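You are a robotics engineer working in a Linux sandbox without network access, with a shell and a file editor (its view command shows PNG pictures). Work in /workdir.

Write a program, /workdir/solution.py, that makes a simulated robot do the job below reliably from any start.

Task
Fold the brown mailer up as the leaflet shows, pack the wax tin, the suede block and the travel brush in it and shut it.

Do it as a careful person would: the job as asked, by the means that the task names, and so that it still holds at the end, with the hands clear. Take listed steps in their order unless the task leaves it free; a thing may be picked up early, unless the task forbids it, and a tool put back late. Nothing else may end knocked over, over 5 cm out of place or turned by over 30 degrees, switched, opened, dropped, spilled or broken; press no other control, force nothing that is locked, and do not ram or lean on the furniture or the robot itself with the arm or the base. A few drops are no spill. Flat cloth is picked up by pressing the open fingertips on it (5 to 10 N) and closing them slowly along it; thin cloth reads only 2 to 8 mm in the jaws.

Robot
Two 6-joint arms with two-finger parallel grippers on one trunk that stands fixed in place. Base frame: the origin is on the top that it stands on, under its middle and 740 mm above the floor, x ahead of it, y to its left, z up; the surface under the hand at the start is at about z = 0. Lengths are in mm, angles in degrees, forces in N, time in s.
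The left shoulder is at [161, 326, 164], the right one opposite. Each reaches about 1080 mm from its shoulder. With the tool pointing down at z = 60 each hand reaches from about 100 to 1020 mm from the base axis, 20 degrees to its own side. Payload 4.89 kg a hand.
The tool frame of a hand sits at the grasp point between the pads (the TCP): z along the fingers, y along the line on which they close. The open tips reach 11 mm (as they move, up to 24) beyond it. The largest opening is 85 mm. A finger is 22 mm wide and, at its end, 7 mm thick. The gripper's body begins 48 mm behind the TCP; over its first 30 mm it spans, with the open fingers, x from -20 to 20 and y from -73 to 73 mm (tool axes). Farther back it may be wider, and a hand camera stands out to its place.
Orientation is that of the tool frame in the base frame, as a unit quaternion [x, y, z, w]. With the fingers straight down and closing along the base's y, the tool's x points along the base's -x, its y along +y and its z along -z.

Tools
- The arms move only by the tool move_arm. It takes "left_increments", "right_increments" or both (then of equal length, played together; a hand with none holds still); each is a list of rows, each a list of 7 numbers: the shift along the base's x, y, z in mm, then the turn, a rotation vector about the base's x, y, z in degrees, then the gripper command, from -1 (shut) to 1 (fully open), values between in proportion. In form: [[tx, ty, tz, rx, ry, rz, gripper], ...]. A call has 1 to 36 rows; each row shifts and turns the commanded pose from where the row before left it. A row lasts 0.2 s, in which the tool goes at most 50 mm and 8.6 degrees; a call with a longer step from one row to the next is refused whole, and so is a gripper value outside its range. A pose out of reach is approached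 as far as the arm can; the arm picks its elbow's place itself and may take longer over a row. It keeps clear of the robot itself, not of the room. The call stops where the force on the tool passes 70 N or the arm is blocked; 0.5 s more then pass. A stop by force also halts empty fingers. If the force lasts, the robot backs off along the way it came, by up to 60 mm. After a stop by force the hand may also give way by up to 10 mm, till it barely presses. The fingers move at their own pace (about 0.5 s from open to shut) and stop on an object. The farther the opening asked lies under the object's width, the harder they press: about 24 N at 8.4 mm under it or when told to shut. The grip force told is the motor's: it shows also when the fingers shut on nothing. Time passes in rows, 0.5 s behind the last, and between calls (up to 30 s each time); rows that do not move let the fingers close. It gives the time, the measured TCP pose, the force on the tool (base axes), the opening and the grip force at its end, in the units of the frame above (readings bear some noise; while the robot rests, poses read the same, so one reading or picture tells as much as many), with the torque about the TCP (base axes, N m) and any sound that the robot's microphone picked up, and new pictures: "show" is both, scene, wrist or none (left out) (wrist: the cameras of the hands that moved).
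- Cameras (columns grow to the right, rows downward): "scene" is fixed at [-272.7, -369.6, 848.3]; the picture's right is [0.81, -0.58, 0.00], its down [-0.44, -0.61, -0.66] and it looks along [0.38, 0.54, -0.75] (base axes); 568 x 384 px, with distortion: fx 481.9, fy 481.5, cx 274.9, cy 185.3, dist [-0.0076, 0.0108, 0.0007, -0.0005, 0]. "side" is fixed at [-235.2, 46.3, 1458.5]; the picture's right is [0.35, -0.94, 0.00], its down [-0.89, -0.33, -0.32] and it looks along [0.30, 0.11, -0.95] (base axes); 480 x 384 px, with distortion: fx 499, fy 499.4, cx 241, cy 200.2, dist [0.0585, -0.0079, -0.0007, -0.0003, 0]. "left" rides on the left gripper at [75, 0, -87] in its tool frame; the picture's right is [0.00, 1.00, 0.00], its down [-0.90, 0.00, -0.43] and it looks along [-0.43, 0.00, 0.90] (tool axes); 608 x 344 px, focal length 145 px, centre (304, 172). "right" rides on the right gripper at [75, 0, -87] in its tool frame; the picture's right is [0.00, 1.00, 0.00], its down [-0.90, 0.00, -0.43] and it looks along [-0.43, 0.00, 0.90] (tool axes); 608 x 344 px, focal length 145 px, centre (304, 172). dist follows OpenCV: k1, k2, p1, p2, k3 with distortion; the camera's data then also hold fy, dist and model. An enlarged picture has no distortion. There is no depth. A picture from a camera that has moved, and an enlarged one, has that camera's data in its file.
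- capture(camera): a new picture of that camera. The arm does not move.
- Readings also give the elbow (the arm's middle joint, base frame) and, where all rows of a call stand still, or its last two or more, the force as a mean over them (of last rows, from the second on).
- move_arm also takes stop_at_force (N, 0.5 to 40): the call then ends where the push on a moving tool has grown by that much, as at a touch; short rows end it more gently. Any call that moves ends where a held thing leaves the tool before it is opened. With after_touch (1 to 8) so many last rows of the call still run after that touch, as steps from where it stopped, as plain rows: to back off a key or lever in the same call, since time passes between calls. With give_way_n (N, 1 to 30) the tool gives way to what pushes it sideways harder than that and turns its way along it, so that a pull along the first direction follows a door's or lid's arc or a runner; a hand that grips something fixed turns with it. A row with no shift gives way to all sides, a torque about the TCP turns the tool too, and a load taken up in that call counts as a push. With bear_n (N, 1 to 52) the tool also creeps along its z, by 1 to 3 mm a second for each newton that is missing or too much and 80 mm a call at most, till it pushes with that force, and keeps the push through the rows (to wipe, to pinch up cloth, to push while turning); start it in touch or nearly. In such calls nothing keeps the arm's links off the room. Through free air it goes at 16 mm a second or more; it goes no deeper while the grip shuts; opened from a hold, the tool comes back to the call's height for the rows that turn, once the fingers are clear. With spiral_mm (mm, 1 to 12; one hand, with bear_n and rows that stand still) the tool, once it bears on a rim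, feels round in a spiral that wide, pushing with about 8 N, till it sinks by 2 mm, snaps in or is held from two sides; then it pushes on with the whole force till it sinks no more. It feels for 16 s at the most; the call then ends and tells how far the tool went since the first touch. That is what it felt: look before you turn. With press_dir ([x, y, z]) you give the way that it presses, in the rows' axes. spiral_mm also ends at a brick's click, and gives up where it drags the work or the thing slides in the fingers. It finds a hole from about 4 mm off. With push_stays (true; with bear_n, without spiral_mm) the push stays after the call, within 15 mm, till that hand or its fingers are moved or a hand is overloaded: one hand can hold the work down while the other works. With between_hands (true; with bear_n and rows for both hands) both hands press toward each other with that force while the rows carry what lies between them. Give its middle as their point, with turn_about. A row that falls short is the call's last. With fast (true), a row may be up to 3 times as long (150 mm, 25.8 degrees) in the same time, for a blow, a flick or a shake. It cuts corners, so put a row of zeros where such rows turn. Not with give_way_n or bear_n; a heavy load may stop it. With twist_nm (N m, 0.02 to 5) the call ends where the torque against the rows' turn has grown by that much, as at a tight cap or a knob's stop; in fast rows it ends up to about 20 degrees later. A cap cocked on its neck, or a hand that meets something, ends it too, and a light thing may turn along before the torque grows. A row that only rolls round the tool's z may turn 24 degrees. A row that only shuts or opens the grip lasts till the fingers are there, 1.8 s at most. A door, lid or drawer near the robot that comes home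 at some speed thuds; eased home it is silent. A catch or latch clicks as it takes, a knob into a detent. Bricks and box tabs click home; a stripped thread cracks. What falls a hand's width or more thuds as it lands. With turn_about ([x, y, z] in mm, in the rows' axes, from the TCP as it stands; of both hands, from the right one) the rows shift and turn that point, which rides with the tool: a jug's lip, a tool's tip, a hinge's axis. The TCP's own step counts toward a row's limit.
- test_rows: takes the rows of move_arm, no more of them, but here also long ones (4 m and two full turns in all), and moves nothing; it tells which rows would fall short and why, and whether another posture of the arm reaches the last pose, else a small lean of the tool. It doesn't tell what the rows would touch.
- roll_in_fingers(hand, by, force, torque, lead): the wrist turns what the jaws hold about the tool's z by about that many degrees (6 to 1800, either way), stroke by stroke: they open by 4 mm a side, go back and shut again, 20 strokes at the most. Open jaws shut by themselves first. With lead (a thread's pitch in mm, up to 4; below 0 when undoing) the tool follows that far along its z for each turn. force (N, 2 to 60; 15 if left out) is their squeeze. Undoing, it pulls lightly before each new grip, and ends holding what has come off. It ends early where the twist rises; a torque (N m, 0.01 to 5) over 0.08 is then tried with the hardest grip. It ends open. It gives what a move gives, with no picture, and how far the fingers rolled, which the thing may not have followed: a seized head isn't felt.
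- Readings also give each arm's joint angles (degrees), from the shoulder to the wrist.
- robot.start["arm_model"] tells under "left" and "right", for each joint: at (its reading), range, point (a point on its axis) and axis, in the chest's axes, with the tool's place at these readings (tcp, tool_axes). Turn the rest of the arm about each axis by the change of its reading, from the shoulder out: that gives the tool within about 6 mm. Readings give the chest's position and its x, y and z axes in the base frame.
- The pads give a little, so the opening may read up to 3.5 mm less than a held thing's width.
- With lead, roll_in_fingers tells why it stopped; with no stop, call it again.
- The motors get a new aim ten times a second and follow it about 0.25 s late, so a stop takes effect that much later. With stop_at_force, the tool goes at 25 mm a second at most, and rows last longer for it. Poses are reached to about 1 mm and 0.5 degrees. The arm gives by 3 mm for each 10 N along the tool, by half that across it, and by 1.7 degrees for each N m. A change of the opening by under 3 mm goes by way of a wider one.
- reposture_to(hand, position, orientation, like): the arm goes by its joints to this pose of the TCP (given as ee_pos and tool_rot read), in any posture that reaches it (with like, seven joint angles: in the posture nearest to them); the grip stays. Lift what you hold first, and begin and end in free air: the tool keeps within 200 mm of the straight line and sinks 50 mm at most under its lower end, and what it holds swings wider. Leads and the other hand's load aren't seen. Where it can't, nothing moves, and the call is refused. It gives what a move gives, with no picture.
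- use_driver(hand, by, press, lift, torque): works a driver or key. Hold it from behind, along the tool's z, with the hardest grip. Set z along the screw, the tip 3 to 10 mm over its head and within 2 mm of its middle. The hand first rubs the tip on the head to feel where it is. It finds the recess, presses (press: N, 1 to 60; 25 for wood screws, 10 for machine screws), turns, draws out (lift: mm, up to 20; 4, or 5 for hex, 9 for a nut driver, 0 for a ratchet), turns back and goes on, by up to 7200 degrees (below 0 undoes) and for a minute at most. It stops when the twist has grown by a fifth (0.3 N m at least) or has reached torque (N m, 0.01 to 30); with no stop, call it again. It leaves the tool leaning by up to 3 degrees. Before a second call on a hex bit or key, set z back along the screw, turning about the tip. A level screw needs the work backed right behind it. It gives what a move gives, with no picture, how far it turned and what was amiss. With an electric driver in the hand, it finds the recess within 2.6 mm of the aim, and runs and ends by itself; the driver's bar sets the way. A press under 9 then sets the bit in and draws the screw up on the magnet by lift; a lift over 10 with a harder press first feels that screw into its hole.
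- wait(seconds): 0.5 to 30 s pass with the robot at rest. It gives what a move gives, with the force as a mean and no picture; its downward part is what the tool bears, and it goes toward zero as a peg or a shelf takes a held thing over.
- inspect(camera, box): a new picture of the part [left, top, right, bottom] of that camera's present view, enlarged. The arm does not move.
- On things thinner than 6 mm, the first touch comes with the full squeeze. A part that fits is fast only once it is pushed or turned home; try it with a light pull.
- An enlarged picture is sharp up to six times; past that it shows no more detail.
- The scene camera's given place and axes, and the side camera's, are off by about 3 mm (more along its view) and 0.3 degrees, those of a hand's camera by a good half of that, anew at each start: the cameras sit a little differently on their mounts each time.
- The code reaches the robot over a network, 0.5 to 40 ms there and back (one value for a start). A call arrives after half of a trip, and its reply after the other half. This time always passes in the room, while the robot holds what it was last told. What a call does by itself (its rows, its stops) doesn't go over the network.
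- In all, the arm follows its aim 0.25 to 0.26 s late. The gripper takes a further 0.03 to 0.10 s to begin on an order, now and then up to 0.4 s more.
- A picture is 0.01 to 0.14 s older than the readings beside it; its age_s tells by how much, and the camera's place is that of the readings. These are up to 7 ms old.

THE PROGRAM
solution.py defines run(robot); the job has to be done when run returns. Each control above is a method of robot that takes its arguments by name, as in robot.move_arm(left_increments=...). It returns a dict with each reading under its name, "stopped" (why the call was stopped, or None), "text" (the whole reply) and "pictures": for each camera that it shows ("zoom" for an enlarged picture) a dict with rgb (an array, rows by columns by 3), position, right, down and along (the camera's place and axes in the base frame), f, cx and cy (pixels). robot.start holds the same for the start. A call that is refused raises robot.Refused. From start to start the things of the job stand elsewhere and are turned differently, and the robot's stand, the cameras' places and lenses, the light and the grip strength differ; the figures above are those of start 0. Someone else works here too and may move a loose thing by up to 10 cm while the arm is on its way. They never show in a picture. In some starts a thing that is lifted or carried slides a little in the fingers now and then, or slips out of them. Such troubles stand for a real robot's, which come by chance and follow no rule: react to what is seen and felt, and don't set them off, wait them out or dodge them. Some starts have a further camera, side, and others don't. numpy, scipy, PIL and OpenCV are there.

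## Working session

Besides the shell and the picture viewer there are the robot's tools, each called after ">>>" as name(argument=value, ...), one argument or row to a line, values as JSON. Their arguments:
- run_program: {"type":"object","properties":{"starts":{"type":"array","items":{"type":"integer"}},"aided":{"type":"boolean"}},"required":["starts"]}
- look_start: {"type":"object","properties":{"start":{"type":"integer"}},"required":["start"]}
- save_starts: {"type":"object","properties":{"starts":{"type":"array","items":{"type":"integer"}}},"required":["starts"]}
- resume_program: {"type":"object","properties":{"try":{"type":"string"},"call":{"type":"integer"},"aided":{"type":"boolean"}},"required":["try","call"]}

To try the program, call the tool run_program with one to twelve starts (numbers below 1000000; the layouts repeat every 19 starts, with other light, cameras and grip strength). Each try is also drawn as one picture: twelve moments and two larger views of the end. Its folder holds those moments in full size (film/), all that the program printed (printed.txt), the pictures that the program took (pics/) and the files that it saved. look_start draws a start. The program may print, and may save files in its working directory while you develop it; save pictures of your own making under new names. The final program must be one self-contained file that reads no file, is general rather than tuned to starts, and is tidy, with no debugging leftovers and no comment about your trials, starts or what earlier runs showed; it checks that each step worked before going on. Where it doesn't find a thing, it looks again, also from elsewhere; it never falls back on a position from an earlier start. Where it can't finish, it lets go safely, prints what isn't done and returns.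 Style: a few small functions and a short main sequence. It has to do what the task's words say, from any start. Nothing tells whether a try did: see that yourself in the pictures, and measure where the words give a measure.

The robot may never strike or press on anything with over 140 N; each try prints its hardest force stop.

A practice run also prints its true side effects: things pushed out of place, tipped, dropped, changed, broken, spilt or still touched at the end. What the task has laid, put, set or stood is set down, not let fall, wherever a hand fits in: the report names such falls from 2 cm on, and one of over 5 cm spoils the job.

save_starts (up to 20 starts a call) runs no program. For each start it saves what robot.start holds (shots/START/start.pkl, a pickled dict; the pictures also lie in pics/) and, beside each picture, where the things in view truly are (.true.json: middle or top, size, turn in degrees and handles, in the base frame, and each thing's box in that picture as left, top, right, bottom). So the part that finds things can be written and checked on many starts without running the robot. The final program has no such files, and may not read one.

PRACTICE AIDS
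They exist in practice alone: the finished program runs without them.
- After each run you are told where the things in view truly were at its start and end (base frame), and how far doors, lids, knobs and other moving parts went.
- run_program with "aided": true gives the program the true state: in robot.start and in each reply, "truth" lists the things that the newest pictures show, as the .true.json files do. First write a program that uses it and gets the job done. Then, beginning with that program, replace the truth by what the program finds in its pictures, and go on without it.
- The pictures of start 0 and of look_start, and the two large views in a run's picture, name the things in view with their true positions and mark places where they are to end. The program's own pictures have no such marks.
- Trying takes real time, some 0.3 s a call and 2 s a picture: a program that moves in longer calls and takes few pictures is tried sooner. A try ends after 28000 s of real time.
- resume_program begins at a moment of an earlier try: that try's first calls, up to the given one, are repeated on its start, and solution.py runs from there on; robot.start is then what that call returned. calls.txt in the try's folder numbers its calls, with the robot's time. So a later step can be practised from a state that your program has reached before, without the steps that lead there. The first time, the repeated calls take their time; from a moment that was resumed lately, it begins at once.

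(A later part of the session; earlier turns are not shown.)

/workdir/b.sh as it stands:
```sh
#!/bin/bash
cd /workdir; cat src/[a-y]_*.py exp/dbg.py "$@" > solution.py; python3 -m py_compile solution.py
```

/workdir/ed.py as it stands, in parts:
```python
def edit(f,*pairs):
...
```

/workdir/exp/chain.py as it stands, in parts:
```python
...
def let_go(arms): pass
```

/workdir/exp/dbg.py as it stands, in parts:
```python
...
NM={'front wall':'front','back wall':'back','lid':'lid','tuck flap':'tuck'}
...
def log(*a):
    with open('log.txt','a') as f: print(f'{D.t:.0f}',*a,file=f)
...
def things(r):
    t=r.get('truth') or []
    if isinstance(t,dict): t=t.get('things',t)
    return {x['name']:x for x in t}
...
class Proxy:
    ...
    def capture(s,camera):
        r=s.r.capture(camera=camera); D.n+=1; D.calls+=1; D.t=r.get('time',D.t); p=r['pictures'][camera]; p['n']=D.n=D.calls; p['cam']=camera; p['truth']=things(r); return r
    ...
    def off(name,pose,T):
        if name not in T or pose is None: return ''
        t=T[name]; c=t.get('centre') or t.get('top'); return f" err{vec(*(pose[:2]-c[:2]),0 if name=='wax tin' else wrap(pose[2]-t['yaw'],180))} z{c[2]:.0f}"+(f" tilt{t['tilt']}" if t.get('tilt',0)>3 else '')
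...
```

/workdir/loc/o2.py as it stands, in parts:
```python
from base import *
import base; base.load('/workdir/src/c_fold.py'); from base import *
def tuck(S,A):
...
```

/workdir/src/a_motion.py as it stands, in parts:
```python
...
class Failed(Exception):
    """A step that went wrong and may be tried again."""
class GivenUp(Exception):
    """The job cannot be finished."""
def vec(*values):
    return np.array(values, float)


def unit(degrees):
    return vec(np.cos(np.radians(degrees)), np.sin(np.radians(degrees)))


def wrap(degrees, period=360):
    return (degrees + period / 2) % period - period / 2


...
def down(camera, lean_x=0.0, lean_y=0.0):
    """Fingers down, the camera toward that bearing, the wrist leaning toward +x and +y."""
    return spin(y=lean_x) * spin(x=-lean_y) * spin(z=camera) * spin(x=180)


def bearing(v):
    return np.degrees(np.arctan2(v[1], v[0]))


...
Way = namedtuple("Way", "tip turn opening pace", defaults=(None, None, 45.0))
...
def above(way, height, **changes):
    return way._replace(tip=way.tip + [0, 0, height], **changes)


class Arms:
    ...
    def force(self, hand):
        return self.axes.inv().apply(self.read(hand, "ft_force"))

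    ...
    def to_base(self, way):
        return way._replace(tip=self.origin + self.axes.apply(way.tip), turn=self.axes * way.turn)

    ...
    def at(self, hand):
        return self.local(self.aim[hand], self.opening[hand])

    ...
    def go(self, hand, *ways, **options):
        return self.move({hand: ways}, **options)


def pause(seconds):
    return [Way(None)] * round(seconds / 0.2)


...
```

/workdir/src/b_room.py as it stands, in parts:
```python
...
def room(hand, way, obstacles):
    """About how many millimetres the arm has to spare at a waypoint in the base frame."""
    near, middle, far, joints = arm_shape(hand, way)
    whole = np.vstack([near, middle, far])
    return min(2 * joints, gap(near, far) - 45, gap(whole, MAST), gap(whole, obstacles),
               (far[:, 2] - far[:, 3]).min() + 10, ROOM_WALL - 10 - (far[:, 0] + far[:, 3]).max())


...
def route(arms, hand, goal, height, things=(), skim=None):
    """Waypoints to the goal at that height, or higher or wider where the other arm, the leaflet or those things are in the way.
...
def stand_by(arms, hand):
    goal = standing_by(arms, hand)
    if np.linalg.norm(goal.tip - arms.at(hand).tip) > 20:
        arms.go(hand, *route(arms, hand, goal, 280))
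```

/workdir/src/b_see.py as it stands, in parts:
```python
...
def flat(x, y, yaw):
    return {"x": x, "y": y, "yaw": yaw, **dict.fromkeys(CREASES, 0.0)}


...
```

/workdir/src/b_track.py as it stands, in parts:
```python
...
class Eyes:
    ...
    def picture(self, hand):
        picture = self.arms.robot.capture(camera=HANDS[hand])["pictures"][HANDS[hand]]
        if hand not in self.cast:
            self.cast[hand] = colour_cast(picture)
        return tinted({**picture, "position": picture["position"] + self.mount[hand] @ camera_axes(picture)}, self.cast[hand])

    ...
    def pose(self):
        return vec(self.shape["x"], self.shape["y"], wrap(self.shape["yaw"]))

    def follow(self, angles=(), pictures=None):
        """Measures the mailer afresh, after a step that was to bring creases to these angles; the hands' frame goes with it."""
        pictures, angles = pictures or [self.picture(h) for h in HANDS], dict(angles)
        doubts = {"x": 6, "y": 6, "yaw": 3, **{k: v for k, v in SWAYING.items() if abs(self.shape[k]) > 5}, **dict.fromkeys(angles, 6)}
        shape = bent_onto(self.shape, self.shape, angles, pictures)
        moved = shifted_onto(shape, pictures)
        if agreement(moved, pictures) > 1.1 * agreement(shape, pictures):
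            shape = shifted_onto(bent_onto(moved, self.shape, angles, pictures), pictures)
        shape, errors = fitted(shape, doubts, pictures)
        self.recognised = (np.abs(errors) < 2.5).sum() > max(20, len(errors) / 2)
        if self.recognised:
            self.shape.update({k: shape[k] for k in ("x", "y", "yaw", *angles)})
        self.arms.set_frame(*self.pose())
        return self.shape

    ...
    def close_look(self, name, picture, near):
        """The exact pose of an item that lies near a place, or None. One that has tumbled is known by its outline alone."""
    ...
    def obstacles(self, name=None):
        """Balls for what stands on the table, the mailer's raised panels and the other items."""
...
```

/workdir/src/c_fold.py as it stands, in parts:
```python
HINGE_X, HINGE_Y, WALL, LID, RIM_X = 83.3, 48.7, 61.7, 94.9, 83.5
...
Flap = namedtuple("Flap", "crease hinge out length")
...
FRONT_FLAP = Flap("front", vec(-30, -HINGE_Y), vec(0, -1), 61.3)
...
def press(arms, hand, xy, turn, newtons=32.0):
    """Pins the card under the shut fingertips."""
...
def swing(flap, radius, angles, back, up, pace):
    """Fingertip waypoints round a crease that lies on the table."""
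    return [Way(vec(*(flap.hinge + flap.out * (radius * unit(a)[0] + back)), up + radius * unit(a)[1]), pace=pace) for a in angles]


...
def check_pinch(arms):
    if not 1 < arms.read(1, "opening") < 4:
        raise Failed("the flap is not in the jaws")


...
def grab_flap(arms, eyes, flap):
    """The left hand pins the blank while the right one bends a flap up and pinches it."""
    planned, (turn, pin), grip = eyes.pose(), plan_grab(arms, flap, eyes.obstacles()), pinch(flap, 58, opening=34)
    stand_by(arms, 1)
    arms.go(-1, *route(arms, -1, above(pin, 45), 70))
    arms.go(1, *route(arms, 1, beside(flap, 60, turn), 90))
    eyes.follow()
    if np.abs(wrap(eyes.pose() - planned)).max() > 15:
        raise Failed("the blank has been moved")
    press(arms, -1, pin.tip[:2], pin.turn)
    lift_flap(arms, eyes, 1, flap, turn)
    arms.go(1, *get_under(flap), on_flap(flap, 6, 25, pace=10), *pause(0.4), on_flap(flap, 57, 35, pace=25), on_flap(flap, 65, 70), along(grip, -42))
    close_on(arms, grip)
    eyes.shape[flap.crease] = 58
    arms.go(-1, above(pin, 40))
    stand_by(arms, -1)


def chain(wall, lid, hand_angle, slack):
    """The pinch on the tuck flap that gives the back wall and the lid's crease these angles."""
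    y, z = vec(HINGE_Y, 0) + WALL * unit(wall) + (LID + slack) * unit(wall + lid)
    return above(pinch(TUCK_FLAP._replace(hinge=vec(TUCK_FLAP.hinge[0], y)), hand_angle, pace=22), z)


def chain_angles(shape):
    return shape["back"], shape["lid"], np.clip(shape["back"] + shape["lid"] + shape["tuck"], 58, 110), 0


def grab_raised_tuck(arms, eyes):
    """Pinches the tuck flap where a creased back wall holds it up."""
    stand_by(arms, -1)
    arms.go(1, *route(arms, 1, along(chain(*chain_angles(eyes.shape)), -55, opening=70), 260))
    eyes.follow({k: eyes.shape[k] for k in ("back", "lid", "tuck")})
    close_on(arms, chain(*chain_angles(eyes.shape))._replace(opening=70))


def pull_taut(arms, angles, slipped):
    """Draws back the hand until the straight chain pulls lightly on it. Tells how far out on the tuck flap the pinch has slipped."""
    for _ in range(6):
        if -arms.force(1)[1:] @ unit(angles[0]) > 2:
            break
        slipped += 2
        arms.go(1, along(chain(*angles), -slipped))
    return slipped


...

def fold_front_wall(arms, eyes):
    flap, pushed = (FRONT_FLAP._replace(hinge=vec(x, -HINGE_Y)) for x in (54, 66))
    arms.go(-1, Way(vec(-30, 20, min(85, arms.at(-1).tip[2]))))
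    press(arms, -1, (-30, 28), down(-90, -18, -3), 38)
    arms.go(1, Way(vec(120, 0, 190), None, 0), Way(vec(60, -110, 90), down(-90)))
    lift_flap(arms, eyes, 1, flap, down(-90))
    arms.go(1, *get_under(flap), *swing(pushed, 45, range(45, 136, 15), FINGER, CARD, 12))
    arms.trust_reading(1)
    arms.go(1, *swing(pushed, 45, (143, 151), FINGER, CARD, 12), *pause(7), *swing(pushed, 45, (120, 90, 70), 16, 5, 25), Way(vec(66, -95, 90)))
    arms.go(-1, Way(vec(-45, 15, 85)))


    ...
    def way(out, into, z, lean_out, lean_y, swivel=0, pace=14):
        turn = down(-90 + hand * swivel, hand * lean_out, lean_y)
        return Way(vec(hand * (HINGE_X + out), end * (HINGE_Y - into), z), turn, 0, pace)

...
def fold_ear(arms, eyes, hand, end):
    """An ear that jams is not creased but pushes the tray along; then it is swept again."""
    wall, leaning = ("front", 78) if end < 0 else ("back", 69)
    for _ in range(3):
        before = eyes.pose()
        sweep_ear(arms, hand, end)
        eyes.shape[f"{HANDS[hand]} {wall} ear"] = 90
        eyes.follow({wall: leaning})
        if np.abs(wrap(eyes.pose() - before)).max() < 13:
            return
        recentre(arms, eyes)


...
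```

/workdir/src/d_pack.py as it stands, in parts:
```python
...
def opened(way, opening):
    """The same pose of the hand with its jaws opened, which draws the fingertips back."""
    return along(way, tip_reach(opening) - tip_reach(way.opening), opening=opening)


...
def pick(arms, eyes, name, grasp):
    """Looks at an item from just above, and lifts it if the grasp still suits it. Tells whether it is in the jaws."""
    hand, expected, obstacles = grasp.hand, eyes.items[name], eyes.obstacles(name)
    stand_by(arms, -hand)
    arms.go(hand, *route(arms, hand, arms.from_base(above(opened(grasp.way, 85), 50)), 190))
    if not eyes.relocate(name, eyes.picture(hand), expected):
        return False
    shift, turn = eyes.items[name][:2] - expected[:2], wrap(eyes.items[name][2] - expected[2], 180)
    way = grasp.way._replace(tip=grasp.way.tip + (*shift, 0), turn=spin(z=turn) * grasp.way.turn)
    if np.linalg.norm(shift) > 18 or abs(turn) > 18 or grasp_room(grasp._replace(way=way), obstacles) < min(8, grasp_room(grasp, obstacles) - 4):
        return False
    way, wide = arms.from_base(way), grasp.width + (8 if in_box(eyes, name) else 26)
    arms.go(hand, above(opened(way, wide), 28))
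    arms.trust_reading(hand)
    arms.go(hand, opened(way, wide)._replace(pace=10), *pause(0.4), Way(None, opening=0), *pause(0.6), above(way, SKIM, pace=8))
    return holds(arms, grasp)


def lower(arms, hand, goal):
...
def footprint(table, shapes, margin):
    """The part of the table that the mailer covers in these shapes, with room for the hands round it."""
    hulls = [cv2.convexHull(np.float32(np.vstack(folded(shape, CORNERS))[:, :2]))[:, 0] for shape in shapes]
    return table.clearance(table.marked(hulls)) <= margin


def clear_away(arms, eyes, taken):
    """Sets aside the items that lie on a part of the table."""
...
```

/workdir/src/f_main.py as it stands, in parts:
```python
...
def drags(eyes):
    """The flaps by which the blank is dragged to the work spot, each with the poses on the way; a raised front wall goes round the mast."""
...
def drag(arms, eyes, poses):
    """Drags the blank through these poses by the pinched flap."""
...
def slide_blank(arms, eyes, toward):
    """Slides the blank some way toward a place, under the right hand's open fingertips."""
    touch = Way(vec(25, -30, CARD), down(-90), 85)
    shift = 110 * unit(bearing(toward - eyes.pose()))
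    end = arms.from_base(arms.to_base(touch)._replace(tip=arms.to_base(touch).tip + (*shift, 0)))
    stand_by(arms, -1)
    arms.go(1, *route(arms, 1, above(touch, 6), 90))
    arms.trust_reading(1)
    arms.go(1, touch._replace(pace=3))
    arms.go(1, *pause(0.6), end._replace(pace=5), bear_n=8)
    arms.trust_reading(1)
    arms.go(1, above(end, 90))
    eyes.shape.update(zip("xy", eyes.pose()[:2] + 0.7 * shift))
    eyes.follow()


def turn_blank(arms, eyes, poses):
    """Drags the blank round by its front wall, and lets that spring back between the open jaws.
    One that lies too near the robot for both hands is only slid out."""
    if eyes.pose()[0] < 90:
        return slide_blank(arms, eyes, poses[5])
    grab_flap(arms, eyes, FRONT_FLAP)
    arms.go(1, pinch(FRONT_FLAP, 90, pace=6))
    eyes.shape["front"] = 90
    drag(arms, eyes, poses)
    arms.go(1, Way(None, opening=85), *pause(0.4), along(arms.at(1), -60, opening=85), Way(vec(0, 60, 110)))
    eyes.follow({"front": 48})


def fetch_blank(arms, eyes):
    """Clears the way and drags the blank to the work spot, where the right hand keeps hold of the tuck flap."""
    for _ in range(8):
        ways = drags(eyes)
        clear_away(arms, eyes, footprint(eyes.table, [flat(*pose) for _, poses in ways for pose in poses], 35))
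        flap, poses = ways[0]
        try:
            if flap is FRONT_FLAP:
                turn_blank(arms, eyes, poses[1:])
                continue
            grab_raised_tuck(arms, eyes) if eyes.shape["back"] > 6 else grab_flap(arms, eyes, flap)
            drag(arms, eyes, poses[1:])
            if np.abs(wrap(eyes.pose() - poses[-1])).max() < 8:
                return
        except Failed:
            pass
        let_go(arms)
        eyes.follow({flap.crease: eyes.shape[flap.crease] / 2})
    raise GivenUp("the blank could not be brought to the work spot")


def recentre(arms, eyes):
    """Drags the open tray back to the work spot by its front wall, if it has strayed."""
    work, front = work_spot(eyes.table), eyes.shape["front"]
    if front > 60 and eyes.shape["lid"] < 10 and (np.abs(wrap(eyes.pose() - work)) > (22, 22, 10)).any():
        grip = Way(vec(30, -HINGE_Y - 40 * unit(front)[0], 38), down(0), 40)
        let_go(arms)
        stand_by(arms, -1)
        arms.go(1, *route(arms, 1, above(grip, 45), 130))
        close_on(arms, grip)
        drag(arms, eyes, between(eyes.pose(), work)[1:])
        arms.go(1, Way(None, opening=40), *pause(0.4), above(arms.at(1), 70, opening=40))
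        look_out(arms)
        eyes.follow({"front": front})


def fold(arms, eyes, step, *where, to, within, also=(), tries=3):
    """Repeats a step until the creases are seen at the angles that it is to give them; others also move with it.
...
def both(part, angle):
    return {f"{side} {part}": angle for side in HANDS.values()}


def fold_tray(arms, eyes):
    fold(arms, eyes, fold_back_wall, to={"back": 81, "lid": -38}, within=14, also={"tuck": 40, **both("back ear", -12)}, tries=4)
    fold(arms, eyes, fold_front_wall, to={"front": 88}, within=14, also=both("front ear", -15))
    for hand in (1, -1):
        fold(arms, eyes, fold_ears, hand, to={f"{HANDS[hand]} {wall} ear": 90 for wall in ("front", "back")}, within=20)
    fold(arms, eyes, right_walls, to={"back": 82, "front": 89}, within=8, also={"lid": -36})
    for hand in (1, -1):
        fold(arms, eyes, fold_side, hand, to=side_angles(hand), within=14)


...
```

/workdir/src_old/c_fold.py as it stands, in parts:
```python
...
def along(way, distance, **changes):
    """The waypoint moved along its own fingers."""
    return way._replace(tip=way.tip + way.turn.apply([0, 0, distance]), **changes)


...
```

```bash
cd /workdir && cp -r src src_044 && cat > /tmp/e1.py <<'EOF'
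from ed import edit
edit('b_track.py',
('''    def follow(self, angles=(), pictures=None):''','''    def off(self, pose):
        """The most that the mailer is off a pose, in millimetres or degrees."""
        return np.abs(wrap(self.pose() - pose)).max()

    def follow(self, angles=(), pictures=None):'''))
edit('c_fold.py',
('''    stand_by(arms, 1)
    arms.go(-1, *route(arms, -1, above(pin, 45), 70))''','''    if min(room(hand, arms.to_base(way), eyes.obstacles()) for hand, way in ((-1, pin), (1, along(grip, -42)))) < -8:
        raise Failed("the hands have no room at the blank")
    stand_by(arms, 1)
    arms.go(-1, *route(arms, -1, above(pin, 45), 70))'''),
('''np.abs(wrap(eyes.pose() - planned)).max() > 15''','''eyes.off(planned) > 15'''),
('''np.abs(wrap(eyes.pose() - before)).max() < 13''','''eyes.off(before) < 13'''),
(('def pull_taut(','def fold_front_wall('),'''def lead(arms, start, leg, seconds, slipped=0):
    """Leads the pinched tuck flap through these angles and holds it. A straight chain is then drawn taut, in case the pinch has slipped."""
    check_pinch(arms)
    arms.go(1, *(along(chain(*angles), -slipped) for a, b in zip([start, *leg], leg) for angles in np.linspace(a, b, 5)[1:]), *pause(seconds))
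    while leg[-1][1] == 0 and slipped < 6 and -arms.force(1)[1:] @ unit(leg[-1][0]) < 2:
        slipped += 2
        arms.go(1, along(chain(*leg[-1]), -slipped))
    return slipped


def release_tuck(arms):
    arms.go(1, Way(None, opening=40), along(arms.at(1), -45, opening=40))


def bend_lid_back(arms):
    """Pushes the raised back wall over from behind, so that the left hand stops the lid and bends it back."""
    wall, behind = Flap("back", vec(30, HINGE_Y), vec(0, 1), WALL), lambda y, z, lean, pace=45: Way(vec(30, y, z), down(0, 0, lean), 0, pace)
    arms.go(1, behind(130, 235, 10), behind(210, 215, 10), behind(210, 35, 15), behind(150, 22, 42, 25))
    arms.go(1, *swing(wall, 45, (25, *range(40, 131, 15)), 9, 0, 12), *pause(2), *swing(wall, 45, (100, 70, 40), 12, 0, 25), behind(190, 35, 42, 25))
    arms.go(1, behind(225, 45, 20), behind(225, 215, 10), Way(vec(120, 0, 215)))


def fold_back_wall(arms, eyes):
    """Leads the pinched tuck flap so that the back wall is creased well past square and the lid stays leaning back.
    Pushed together near the table, a chain whose back wall has been up once buckles upward, unless the lid has been creased forward."""
    up, low = [(25, 0, 65, 4), (60, 0, 85, 5), (107, 0, 120, 5.5)], [(60, 0, 80, 3), (12, 0, 51, 2)]
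    pushed, over = [(30, -30, 51, 0), (37, -42, 51, 0), (45, -54, 51, 0)], [(110, -70, 75, 0), (153, -80, 90, 0)]
    fetch_blank(arms, eyes)
    turn, start, slipped = down(-90, -17, -15), chain_angles(eyes.shape), 0
    arms.go(-1, *route(arms, -1, Way(vec(0, -24, 50), turn, 0), 200))
    eyes.follow()
    press(arms, -1, (0, -24), turn, 38)
    if eyes.shape["back"] < 35:
        start, slipped = low[-1], lead(arms, up[-1], low, 0.4, lead(arms, start, up, 3))
    lead(arms, start, pushed, 0.6, slipped)
    if arms.force(1)[1] > 8:
        lead(arms, pushed[-1], up, 2)
        release_tuck(arms)
        bend_lid_back(arms)
        raise Failed("the lid buckled the wrong way")
    lead(arms, pushed[-1], over, 7, slipped)
    lead(arms, over[-1], [(90, -40, 90, 0)], 0.4, slipped)
    release_tuck(arms)
    arms.go(1, Way(vec(120, 0, 190), opening=0))
    arms.go(-1, Way(vec(0, -24, 20)))


'''))
edit('f_main.py',
(('def turn_blank(','    grab_flap(arms, eyes, FRONT_FLAP)'),'''def turn_blank(arms, eyes, poses):
    """Drags the blank round by its front wall, and lets that spring back between the open jaws."""
    if eyes.pose()[0] < 90:
        raise Failed("the blank lies too near the robot for both hands")
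'''),
(('def fetch_blank(','def recentre('),'''def fetch_blank(arms, eyes):
    """Clears the way and drags the blank to the work spot, where the right hand keeps hold of the tuck flap.
    Where no flap can be had, the blank is first slid part of the way."""
    for _ in range(10):
        ways = drags(eyes)
        clear_away(arms, eyes, footprint(eyes.table, [flat(*pose) for _, poses in ways for pose in poses], 35))
        flap, poses = ways[0]
        if eyes.off(poses[0]) > 15:
            continue
        try:
            if flap is FRONT_FLAP:
                turn_blank(arms, eyes, poses[1:])
                continue
            grab_raised_tuck(arms, eyes) if eyes.shape["back"] > 6 else grab_flap(arms, eyes, flap)
            drag(arms, eyes, poses[1:])
            if eyes.off(poses[-1]) < 8:
                return
        except Failed:
            pass
        let_go(arms)
        eyes.follow({flap.crease: eyes.shape[flap.crease] / 2})
        if eyes.off(poses[0]) < 15 and np.linalg.norm((poses[6] - poses[0])[:2]) > 40:
            with suppress(Failed):
                slide_blank(arms, eyes, poses[6])
    raise GivenUp("the blank could not be brought to the work spot")


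'''),
('''"tuck": 40, **both("back ear", -12)}, tries=4)''','''"tuck": 40, **both("back ear", -12)}, tries=5)'''))
EOF
cat ed.py; python3 /tmp/e1.py 2>&1 || PYTHONPATH=. python3 /tmp/e1.py; grep -n "def lead" -A12 src/c_fold.py | head -5; cat vis/dry.py
```

```text
def edit(f,*pairs):
    s=open('/workdir/src/'+f).read()
    for a,b in pairs:
        if isinstance(a,tuple):
            i=s.index(a[0]); j=s.index(a[1],i) if a[1] else len(s); s=s[:i]+b+s[j:]
        else:
            assert s.count(a)==1,(f,a,s.count(a)); s=s.replace(a,b)
    open('/workdir/src/'+f,'w').write(s)
171:def lead(arms, start, leg, seconds, slipped=0):
172-    """Leads the pinched tuck flap through these angles and holds it. A straight chain is then drawn taut, in case the pinch has slipped."""
173-    check_pinch(arms)
174-    arms.go(1, *(along(chain(*angles), -slipped) for a, b in zip([start, *leg], leg) for angles in np.linspace(a, b, 5)[1:]), *pause(seconds))
175-    while leg[-1][1] == 0 and slipped < 6 and -arms.force(1)[1:] @ unit(leg[-1][0]) < 2:
# kinematic dry run with perfect sight: clearances along every row
from common import *
import common,inspect,collections
NO=balls(((2000,0,0),(2000,0,10),1))
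TUNED='fold_front_wall hold_floor sweep_ear right_walls lift_side roll_side catch_edge grip_side fold_wing swing_lid back_up crease_tuck tuck_in shut_lid square_up'.split()
class Fake:
    Refused=KeyError
    def __init__(s,k):
        s.L=LAY[str(k)]; st=pickle.load(open(f'/workdir/shots/{k}/start.pkl','rb')); s.start=st; s.P={h:[np.array(st[n+'_ee_pos']),Rotation.from_quat(st[n+'_tool_rot']),85.] for h,n in HANDS.items()}
        s.worst={}; s.why={}; s.t=0; s.held={-1:0,1:0}; s.leaf=NO; s.calls=0; s.zs=[]
        if s.L['leaf'] or s.L['box'][2]<0:
            l=s.L['leaf'] or {2:(455,335,-79),13:(465,385,-86),17:(470,350,-90)}[k]; s.l=l
            s.leaf=np.array([(*placed(np.array([[u,-96+z*.45]]),*l)[0],z,4) for u in range(-210,211,30) for z in range(5,266,26)])
        else: s.l=None
    def move_arm(s,**kw):
        fs=[f.function for f in inspect.stack(0)]; fn=next(f for f in fs[1:] if f not in('move','go','press','bear','rise','push_till_click','stand_by','<dictcomp>'))+('.sb' if 'stand_by' in fs else ''); s.calls+=1
        n=len(next(v for k,v in kw.items() if 'incr' in k)); assert n<=36
        for i in range(n):
            for h,nm in HANDS.items():
                if nm+'_increments' in kw:
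                    r=np.array(kw[nm+'_increments'][i]); assert np.linalg.norm(r[:3])<=50 and np.linalg.norm(r[3:6])<=8.6; p=s.P[h]; s.P[h]=[p[0]+r[:3],spin(*r[3:6])*p[1],(r[6]+1)*42.5]
            s.t+=.2
            if fn=='set_down' and max(s.P[h][2] for h,nm in HANDS.items() if nm+'_increments' in kw)<1: h=1 if 'right_increments' in kw else -1; s.zs.append(s.P[h][0][2]-24)
            if not CHECK or fn.split('.')[0] in CHECK:
                W={h:Way(p[0]+p[1].apply([0,0,tip_reach(p[2])]),p[1]) for h,p in s.P.items()}; S={h:arm_shape(h,w) for h,w in W.items()}; B={h:np.vstack(S[h][:3]) for h in S}
                v={'arms':gap(B[1],B[-1])}
                for h,nm in HANDS.items():
                    if nm+'_increments' in kw: v.update({nm[0]+'joint':2*S[h][3],nm[0]+'self':gap(S[h][0],S[h][2])-45,nm[0]+'mast':gap(B[h],MAST),nm[0]+'leaf':gap(S[h][2],s.leaf)})
                for k,x in v.items():
                    if x<s.worst.get((fn,k),99) and not(k=='arms' and fn in TUNED): s.worst[fn,k]=x; s.why[fn,k]=f"({'+'.join(a[0] for a in kw if 'incr' in a)} c{s.calls} {i}/{n} L{W[-1].tip.round().astype(int)} R{W[1].tip.round().astype(int)})" if k=='arms' else ''
        s.t+=.5; r={'stopped':None,'text':'click','time':s.t}
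        for h,nm in HANDS.items():
            p=s.P[h]; tipz=(p[0]+p[1].apply([0,0,tip_reach(p[2])]))[2]
            o=26. if fn in('pick','set_down','lower') and p[2]<1 else 2. if fn in('grab_flap','drag','grab_flap.sb','close_on','fold_back_wall','turn_blank','pull_taut') and p[2]<1 else p[2]
            r.update({nm+'_finger_force':20*(o>p[2]),nm+'_ee_pos':p[0],nm+'_tool_rot':p[1].as_quat(),nm+'_opening':o,nm+'_ft_force':[0,0,max(0,3*(3-tipz))]})
        return r
CHECK=None if len(sys.argv)<3 else sys.argv[2].split(',')
class Perfect(Eyes):
    recognised=True
    def __init__(s,arms): s.arms=arms; s.items={}; s.shunned=[]
    def picture(s,h): return None
    def survey(s):
        R=s.arms.robot; s.overview(VIEWS[0]); s.shape=flat(*R.L['box']); s.follow(); s.items={n:vec(*R.L[k]) for n,k in zip(ITEMS,('tin','block','brush'))}; s.items['wax tin'][2]=0
        k=R.k; edge={11:320,14:320,15:320,16:275}.get(k,675); T=s.table=Table.__new__(Table); Area.__init__(T,(-200,-800),(760,800),5); T.edge=edge
        T.top=(T.xy[...,0]<edge)&(T.xy[...,1]<{8:550,11:600,16:555}.get(k,690))&(T.xy[...,1]>-700); T.tall=T.marked([placed(oblong(420,193),*R.l)] if R.l else [])>0; T.bare=T.top&~T.tall&(T.distance(pan_axis(1))>70)&(T.distance(pan_axis(-1))>70)
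        rim=T.xy[T.tall&(T.clearance(~T.tall)<40)][::60]; s.arms.standing=T.standing=[(x+LEAFLET_SLOPE*z,y, z, 15) for x,y in rim for z in (20, 75, 130, 185, 240)]
    def follow(s,angles=(),pictures=None):
        if inspect.stack(0)[1].function=='lift_flap':
            s.flip=not getattr(s,'flip',False)
            if s.flip and s.shape[next(iter(angles))]<12: return s.shape
            s.flip=False
        s.shape.update(angles); s.arms.set_frame(*s.pose()); return s.shape
    def close_look(s,name,p,near,reach=0,base=0):
        if base>0: return None
        if inspect.stack(0)[2].function=='pick': s.g=inspect.stack(0)[2].frame.f_locals['grasp']; return s.items[name]
        yaw=s.items[name][2]+bearing(s.arms.measured(s.g.hand)[1].apply([0,1,0]))-bearing(s.g.way.turn.apply([0,1,0]))
        s.out.append(f"{name.split()[1]}{s.g.lean}/{grasp_room(s.g,s.obstacles(name)):.0f}"+('' if np.linalg.norm(near[:2]-s.pose()[:2])<60 else f">{near[0]:.0f},{near[1]:.0f}")); return vec(*near[:2],0 if name=='wax tin' else yaw)
def one(k):
    R=Fake(k); R.k=k; Perfect.out=[]; common.Eyes=Perfect; t=time.time(); common.print=lambda *a:Perfect.out.append('' if 'folded' in a[0] else str(a)); run(R)
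    return f"{k} z{np.histogram(R.zs,[0,35,60,90,100,140,400])[0]} t{R.t:.0f} c{time.time()-t:.0f} "+' '.join(Perfect.out)+' ! '+' '.join(f'{f}:{w}={v:.0f}{R.why[f,w]}' for (f,w),v in R.worst.items() if v<0)
if __name__=='__main__':
    from multiprocessing import Pool
    for o in Pool(2).imap(one,range(19) if sys.argv[1]=='all' else map(int,sys.argv[1].split(','))): print(o)
```

```bash
cd /workdir && cat > /tmp/e1.py <<'EOF'
from ed import edit
edit('f_main.py',
('''    shift = 110 * unit(bearing(toward - eyes.pose()))
''','''    way = (toward - eyes.pose())[:2]
    shift = min(110, 1.3 * np.linalg.norm(way)) * unit(bearing(way))
'''),
('''np.linalg.norm((poses[6] - poses[0])[:2]) > 40:''','''eyes.off(poses[6]) > 12:'''),
('''        if eyes.off(poses[0]) < 15 and eyes''','''        if eyes.off(poses[0]) < 15 and eyes'''))
EOF
PYTHONPATH=. python3 /tmp/e1.py; sed -i "s/'turn_blank','pull_taut')/'turn_blank','lead')/" vis/dry.py; cd vis; time python3 dry.py all grab_flap,slide_blank,lead,release_tuck 2>&1 | cut -c1-260
```

```text
0 z[75  3 17  1  9  0] t525 c7 tin0/23>340,-280 block-20/57>340,280 brush0/90>440,-240 tin0/48 block-10/32 brush0/80  ! 
1 z[53  7 29  1  9  0] t525 c10 block-42/30>341,281 brush-20/35>340,-300 tin50/29>259,-199 tin0/35 block-10/32 brush0/45  ! 
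2 z[73 12 23  4 18  0] t525 c10 brush0/31>340,-300 tin-32/29>380,-199 tin0/24 block-32/42>301,221 block-10/42 brush0/45  ! 
3 z[150   3  16   2   8   0] t547 c8 block-20/36>340,260 brush0/60>340,-300 tin-32/37>279,-199 tin0/31 block-10/43 brush0/45  ! 
4 z[75  5 18  1  9  0] t526 c7 tin0/75>340,-280 block0/26>360,280 brush-20/20>440,-240 tin0/48 block-10/20 brush0/80  ! 
5 z[60  3 17  1 11  0] t521 c7 tin0/47>340,-280 block-20/28>380,300 brush0/90>440,-240 tin0/48 block-10/28 brush0/80  ! 
6 z[75  8 24  0  0  0] t529 c8 tin0/62>340,-280 tin0/48 block50/29>302,242 block-10/41 brush-32/39>300,-240 brush0/31  ! 
7 z[132   8  18   2   7   0] t550 c9 tin-20/54>340,-279 block-42/30>340,378 brush-20/23>440,-240 tin0/49 block-10/21 brush0/80  ! 
8 z[95 10 10  3 20  0] t518 c13 tin-32/32>420,-239 block0/81>320,260 tin0/71 block-10/26 brush0/48  ! 
9 z[117  18  27   0   0   0] t540 c9 tin-20/67>340,-279 brush-32/45>440,-240 tin0/49 block-42/22>260,240 block-10/19 brush0/80  ! 
10 z[92  3 26  0  0  0] t527 c7 tin-20/47>340,-279 tin0/49 block-42/19>300,240 block-10/12 brush20/32>300,-240 brush0/31  ! 
11 z[199   3  30   0   0   0] t630 c11 brush-20/28>260,340 tin-32/22>259,179 tin0/48 block-20/26>259,-219 block-10/25 brush-20/48>260,200 brush0/32  ! 
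12 z[61 14 34  2 16 31] t537 c15 block-20/25>301,599 brush0/43>340,-300 tin-32/38>279,-199 tin0/31 block-10/31 brush0/45  ! 
13 z[95 12 21  0  0  0] t533 c7 tin0/51>360,-320 block-20/47>321,261 brush32/30>460,-260 tin0/51 block-10/29 brush0/90  ! 
14 z[87 12 28  0 10  0] t605 c13 block-20/27>260,-640 tin-32/25>259,179 tin0/48 block-10/43 brush50/39>260,200 brush0/32  ! 
15 z[126   5  24   1  11   0] t606 c16 tin0/81>260,640 brush-20/32>260,340 tin0/35 block20/32>240,-200 block-10/27 brush-20/48>260,200 brush0/32  ! 
16 z[191  22  30   0   3  10] t718 c19 tin-20/39>220,320 block50/12>220,-640 brush50/34>220,440 tin-20/33>219,180 tin0/28 block-10/29 brush-32/26>220,180 brush0/28  ! 
17 z[77  3 37  0  0  0] t509 c8 tin-42/26>279,-199 tin0/31 block-10/13 brush0/25  ! 
18 z[95  3 25  0  0  0] t532 c10 brush0/90>340,-300 tin-32/41>279,-199 tin0/31 block-32/33>280,240 block-10/25 brush0/45  ! 
real	1m40.120s
user	2m59.150s
sys	0m6.516s
```

```bash
cd /workdir && cat > /tmp/e1.py <<'EOF'
from ed import edit
edit('d_pack.py',
('''    """Looks at an item from just above, and lifts it if the grasp still suits it. Tells whether it is in the jaws."""''',
 '''    """Looks at an item twice from just above, and lifts it if it lies still and the grasp suits it. Tells whether it is in the jaws."""'''),
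('''    arms.go(hand, above(opened(way, wide), 28))
''','''    arms.go(hand, above(opened(way, wide), 28))
    again = eyes.close_look(name, eyes.picture(hand), eyes.items[name])
    if again is not None and np.linalg.norm((again - eyes.items[name])[:2]) > 10:
        eyes.items[name] = again
        return False
'''))
EOF
PYTHONPATH=. python3 /tmp/e1.py
cat > exp/chain.py <<'EOF'

import os
START=int(os.getcwd().split('start')[-1])
def peek(tag,arms):
    T={}
    for c in('left','scene'): T.update(things(arms.robot.r.capture(camera=c)))
    P={NM[n[13:]]:t['now'] for n,t in T.items() if 'now' in t and n[13:] in NM}
    log('PEEK',tag,[P.get(k) for k in('back','lid','tuck')],arms.force(1).round(),arms.force(-1).round())
class X: s=0; used=False
SLIDE={191:20,192:14,196:10,197:24,200:7,202:16,207:12,212:0}[START]
PUSH={192:(330,-60,0),196:(330,60,0),207:(300,-20,0),212:(340,60,0)}.get(START)
_chain,_close,_lead,_bend=chain,close_on,lead,bend_lid_back
def chain(*a):
    if a[0]>70 and not X.used: X.s,X.used=SLIDE,True
    return along(_chain(*a),X.s)
def close_on(*a): X.s=0; _close(*a)
def lead(arms,start,leg,*a): r=_lead(arms,start,leg,*a); peek((leg[-1],r),arms); return r
def bend_lid_back(arms):
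    peek('free',arms)
    wall, behind = Flap("back", vec(30, HINGE_Y), vec(0, 1), WALL), lambda y, z, lean, pace=45: Way(vec(30, y, z), down(0, 0, lean), 0, pace)
    arms.go(1, behind(130, 235, 10), behind(210, 215, 10), behind(210, 35, 15), behind(150, 22, 42, 25)); peek('behind',arms)
    for a in (25,40,70,100,115,130): arms.go(1, *swing(wall, 45, (a,), 9, 0, 12)); peek(a,arms)
    arms.go(1,*pause(1.4), *swing(wall, 45, (100, 70, 40), 12, 0, 25), behind(190, 35, 42, 25))
    arms.go(1, behind(225, 45, 20), behind(225, 215, 10), Way(vec(120, 0, 215))); peek('done',arms)
def fold_tray(arms,eyes):
    if PUSH:
        clear_away(arms, eyes, footprint(eyes.table, [eyes.shape,flat(*PUSH[:2],eyes.pose()[2])], 35))
        for _ in range(2):
            if np.linalg.norm((eyes.pose()-PUSH)[:2])>20: slide_blank(arms,eyes,vec(*PUSH))
    fold(arms, eyes, fold_back_wall, to={"back": 81, "lid": -38}, within=14, also={"tuck": 40, **both("back ear", -12)}, tries=5)
    peek('end',arms)
    raise GivenUp('exp')
EOF
./b.sh exp/chain.py
```

```text
(no output)
```

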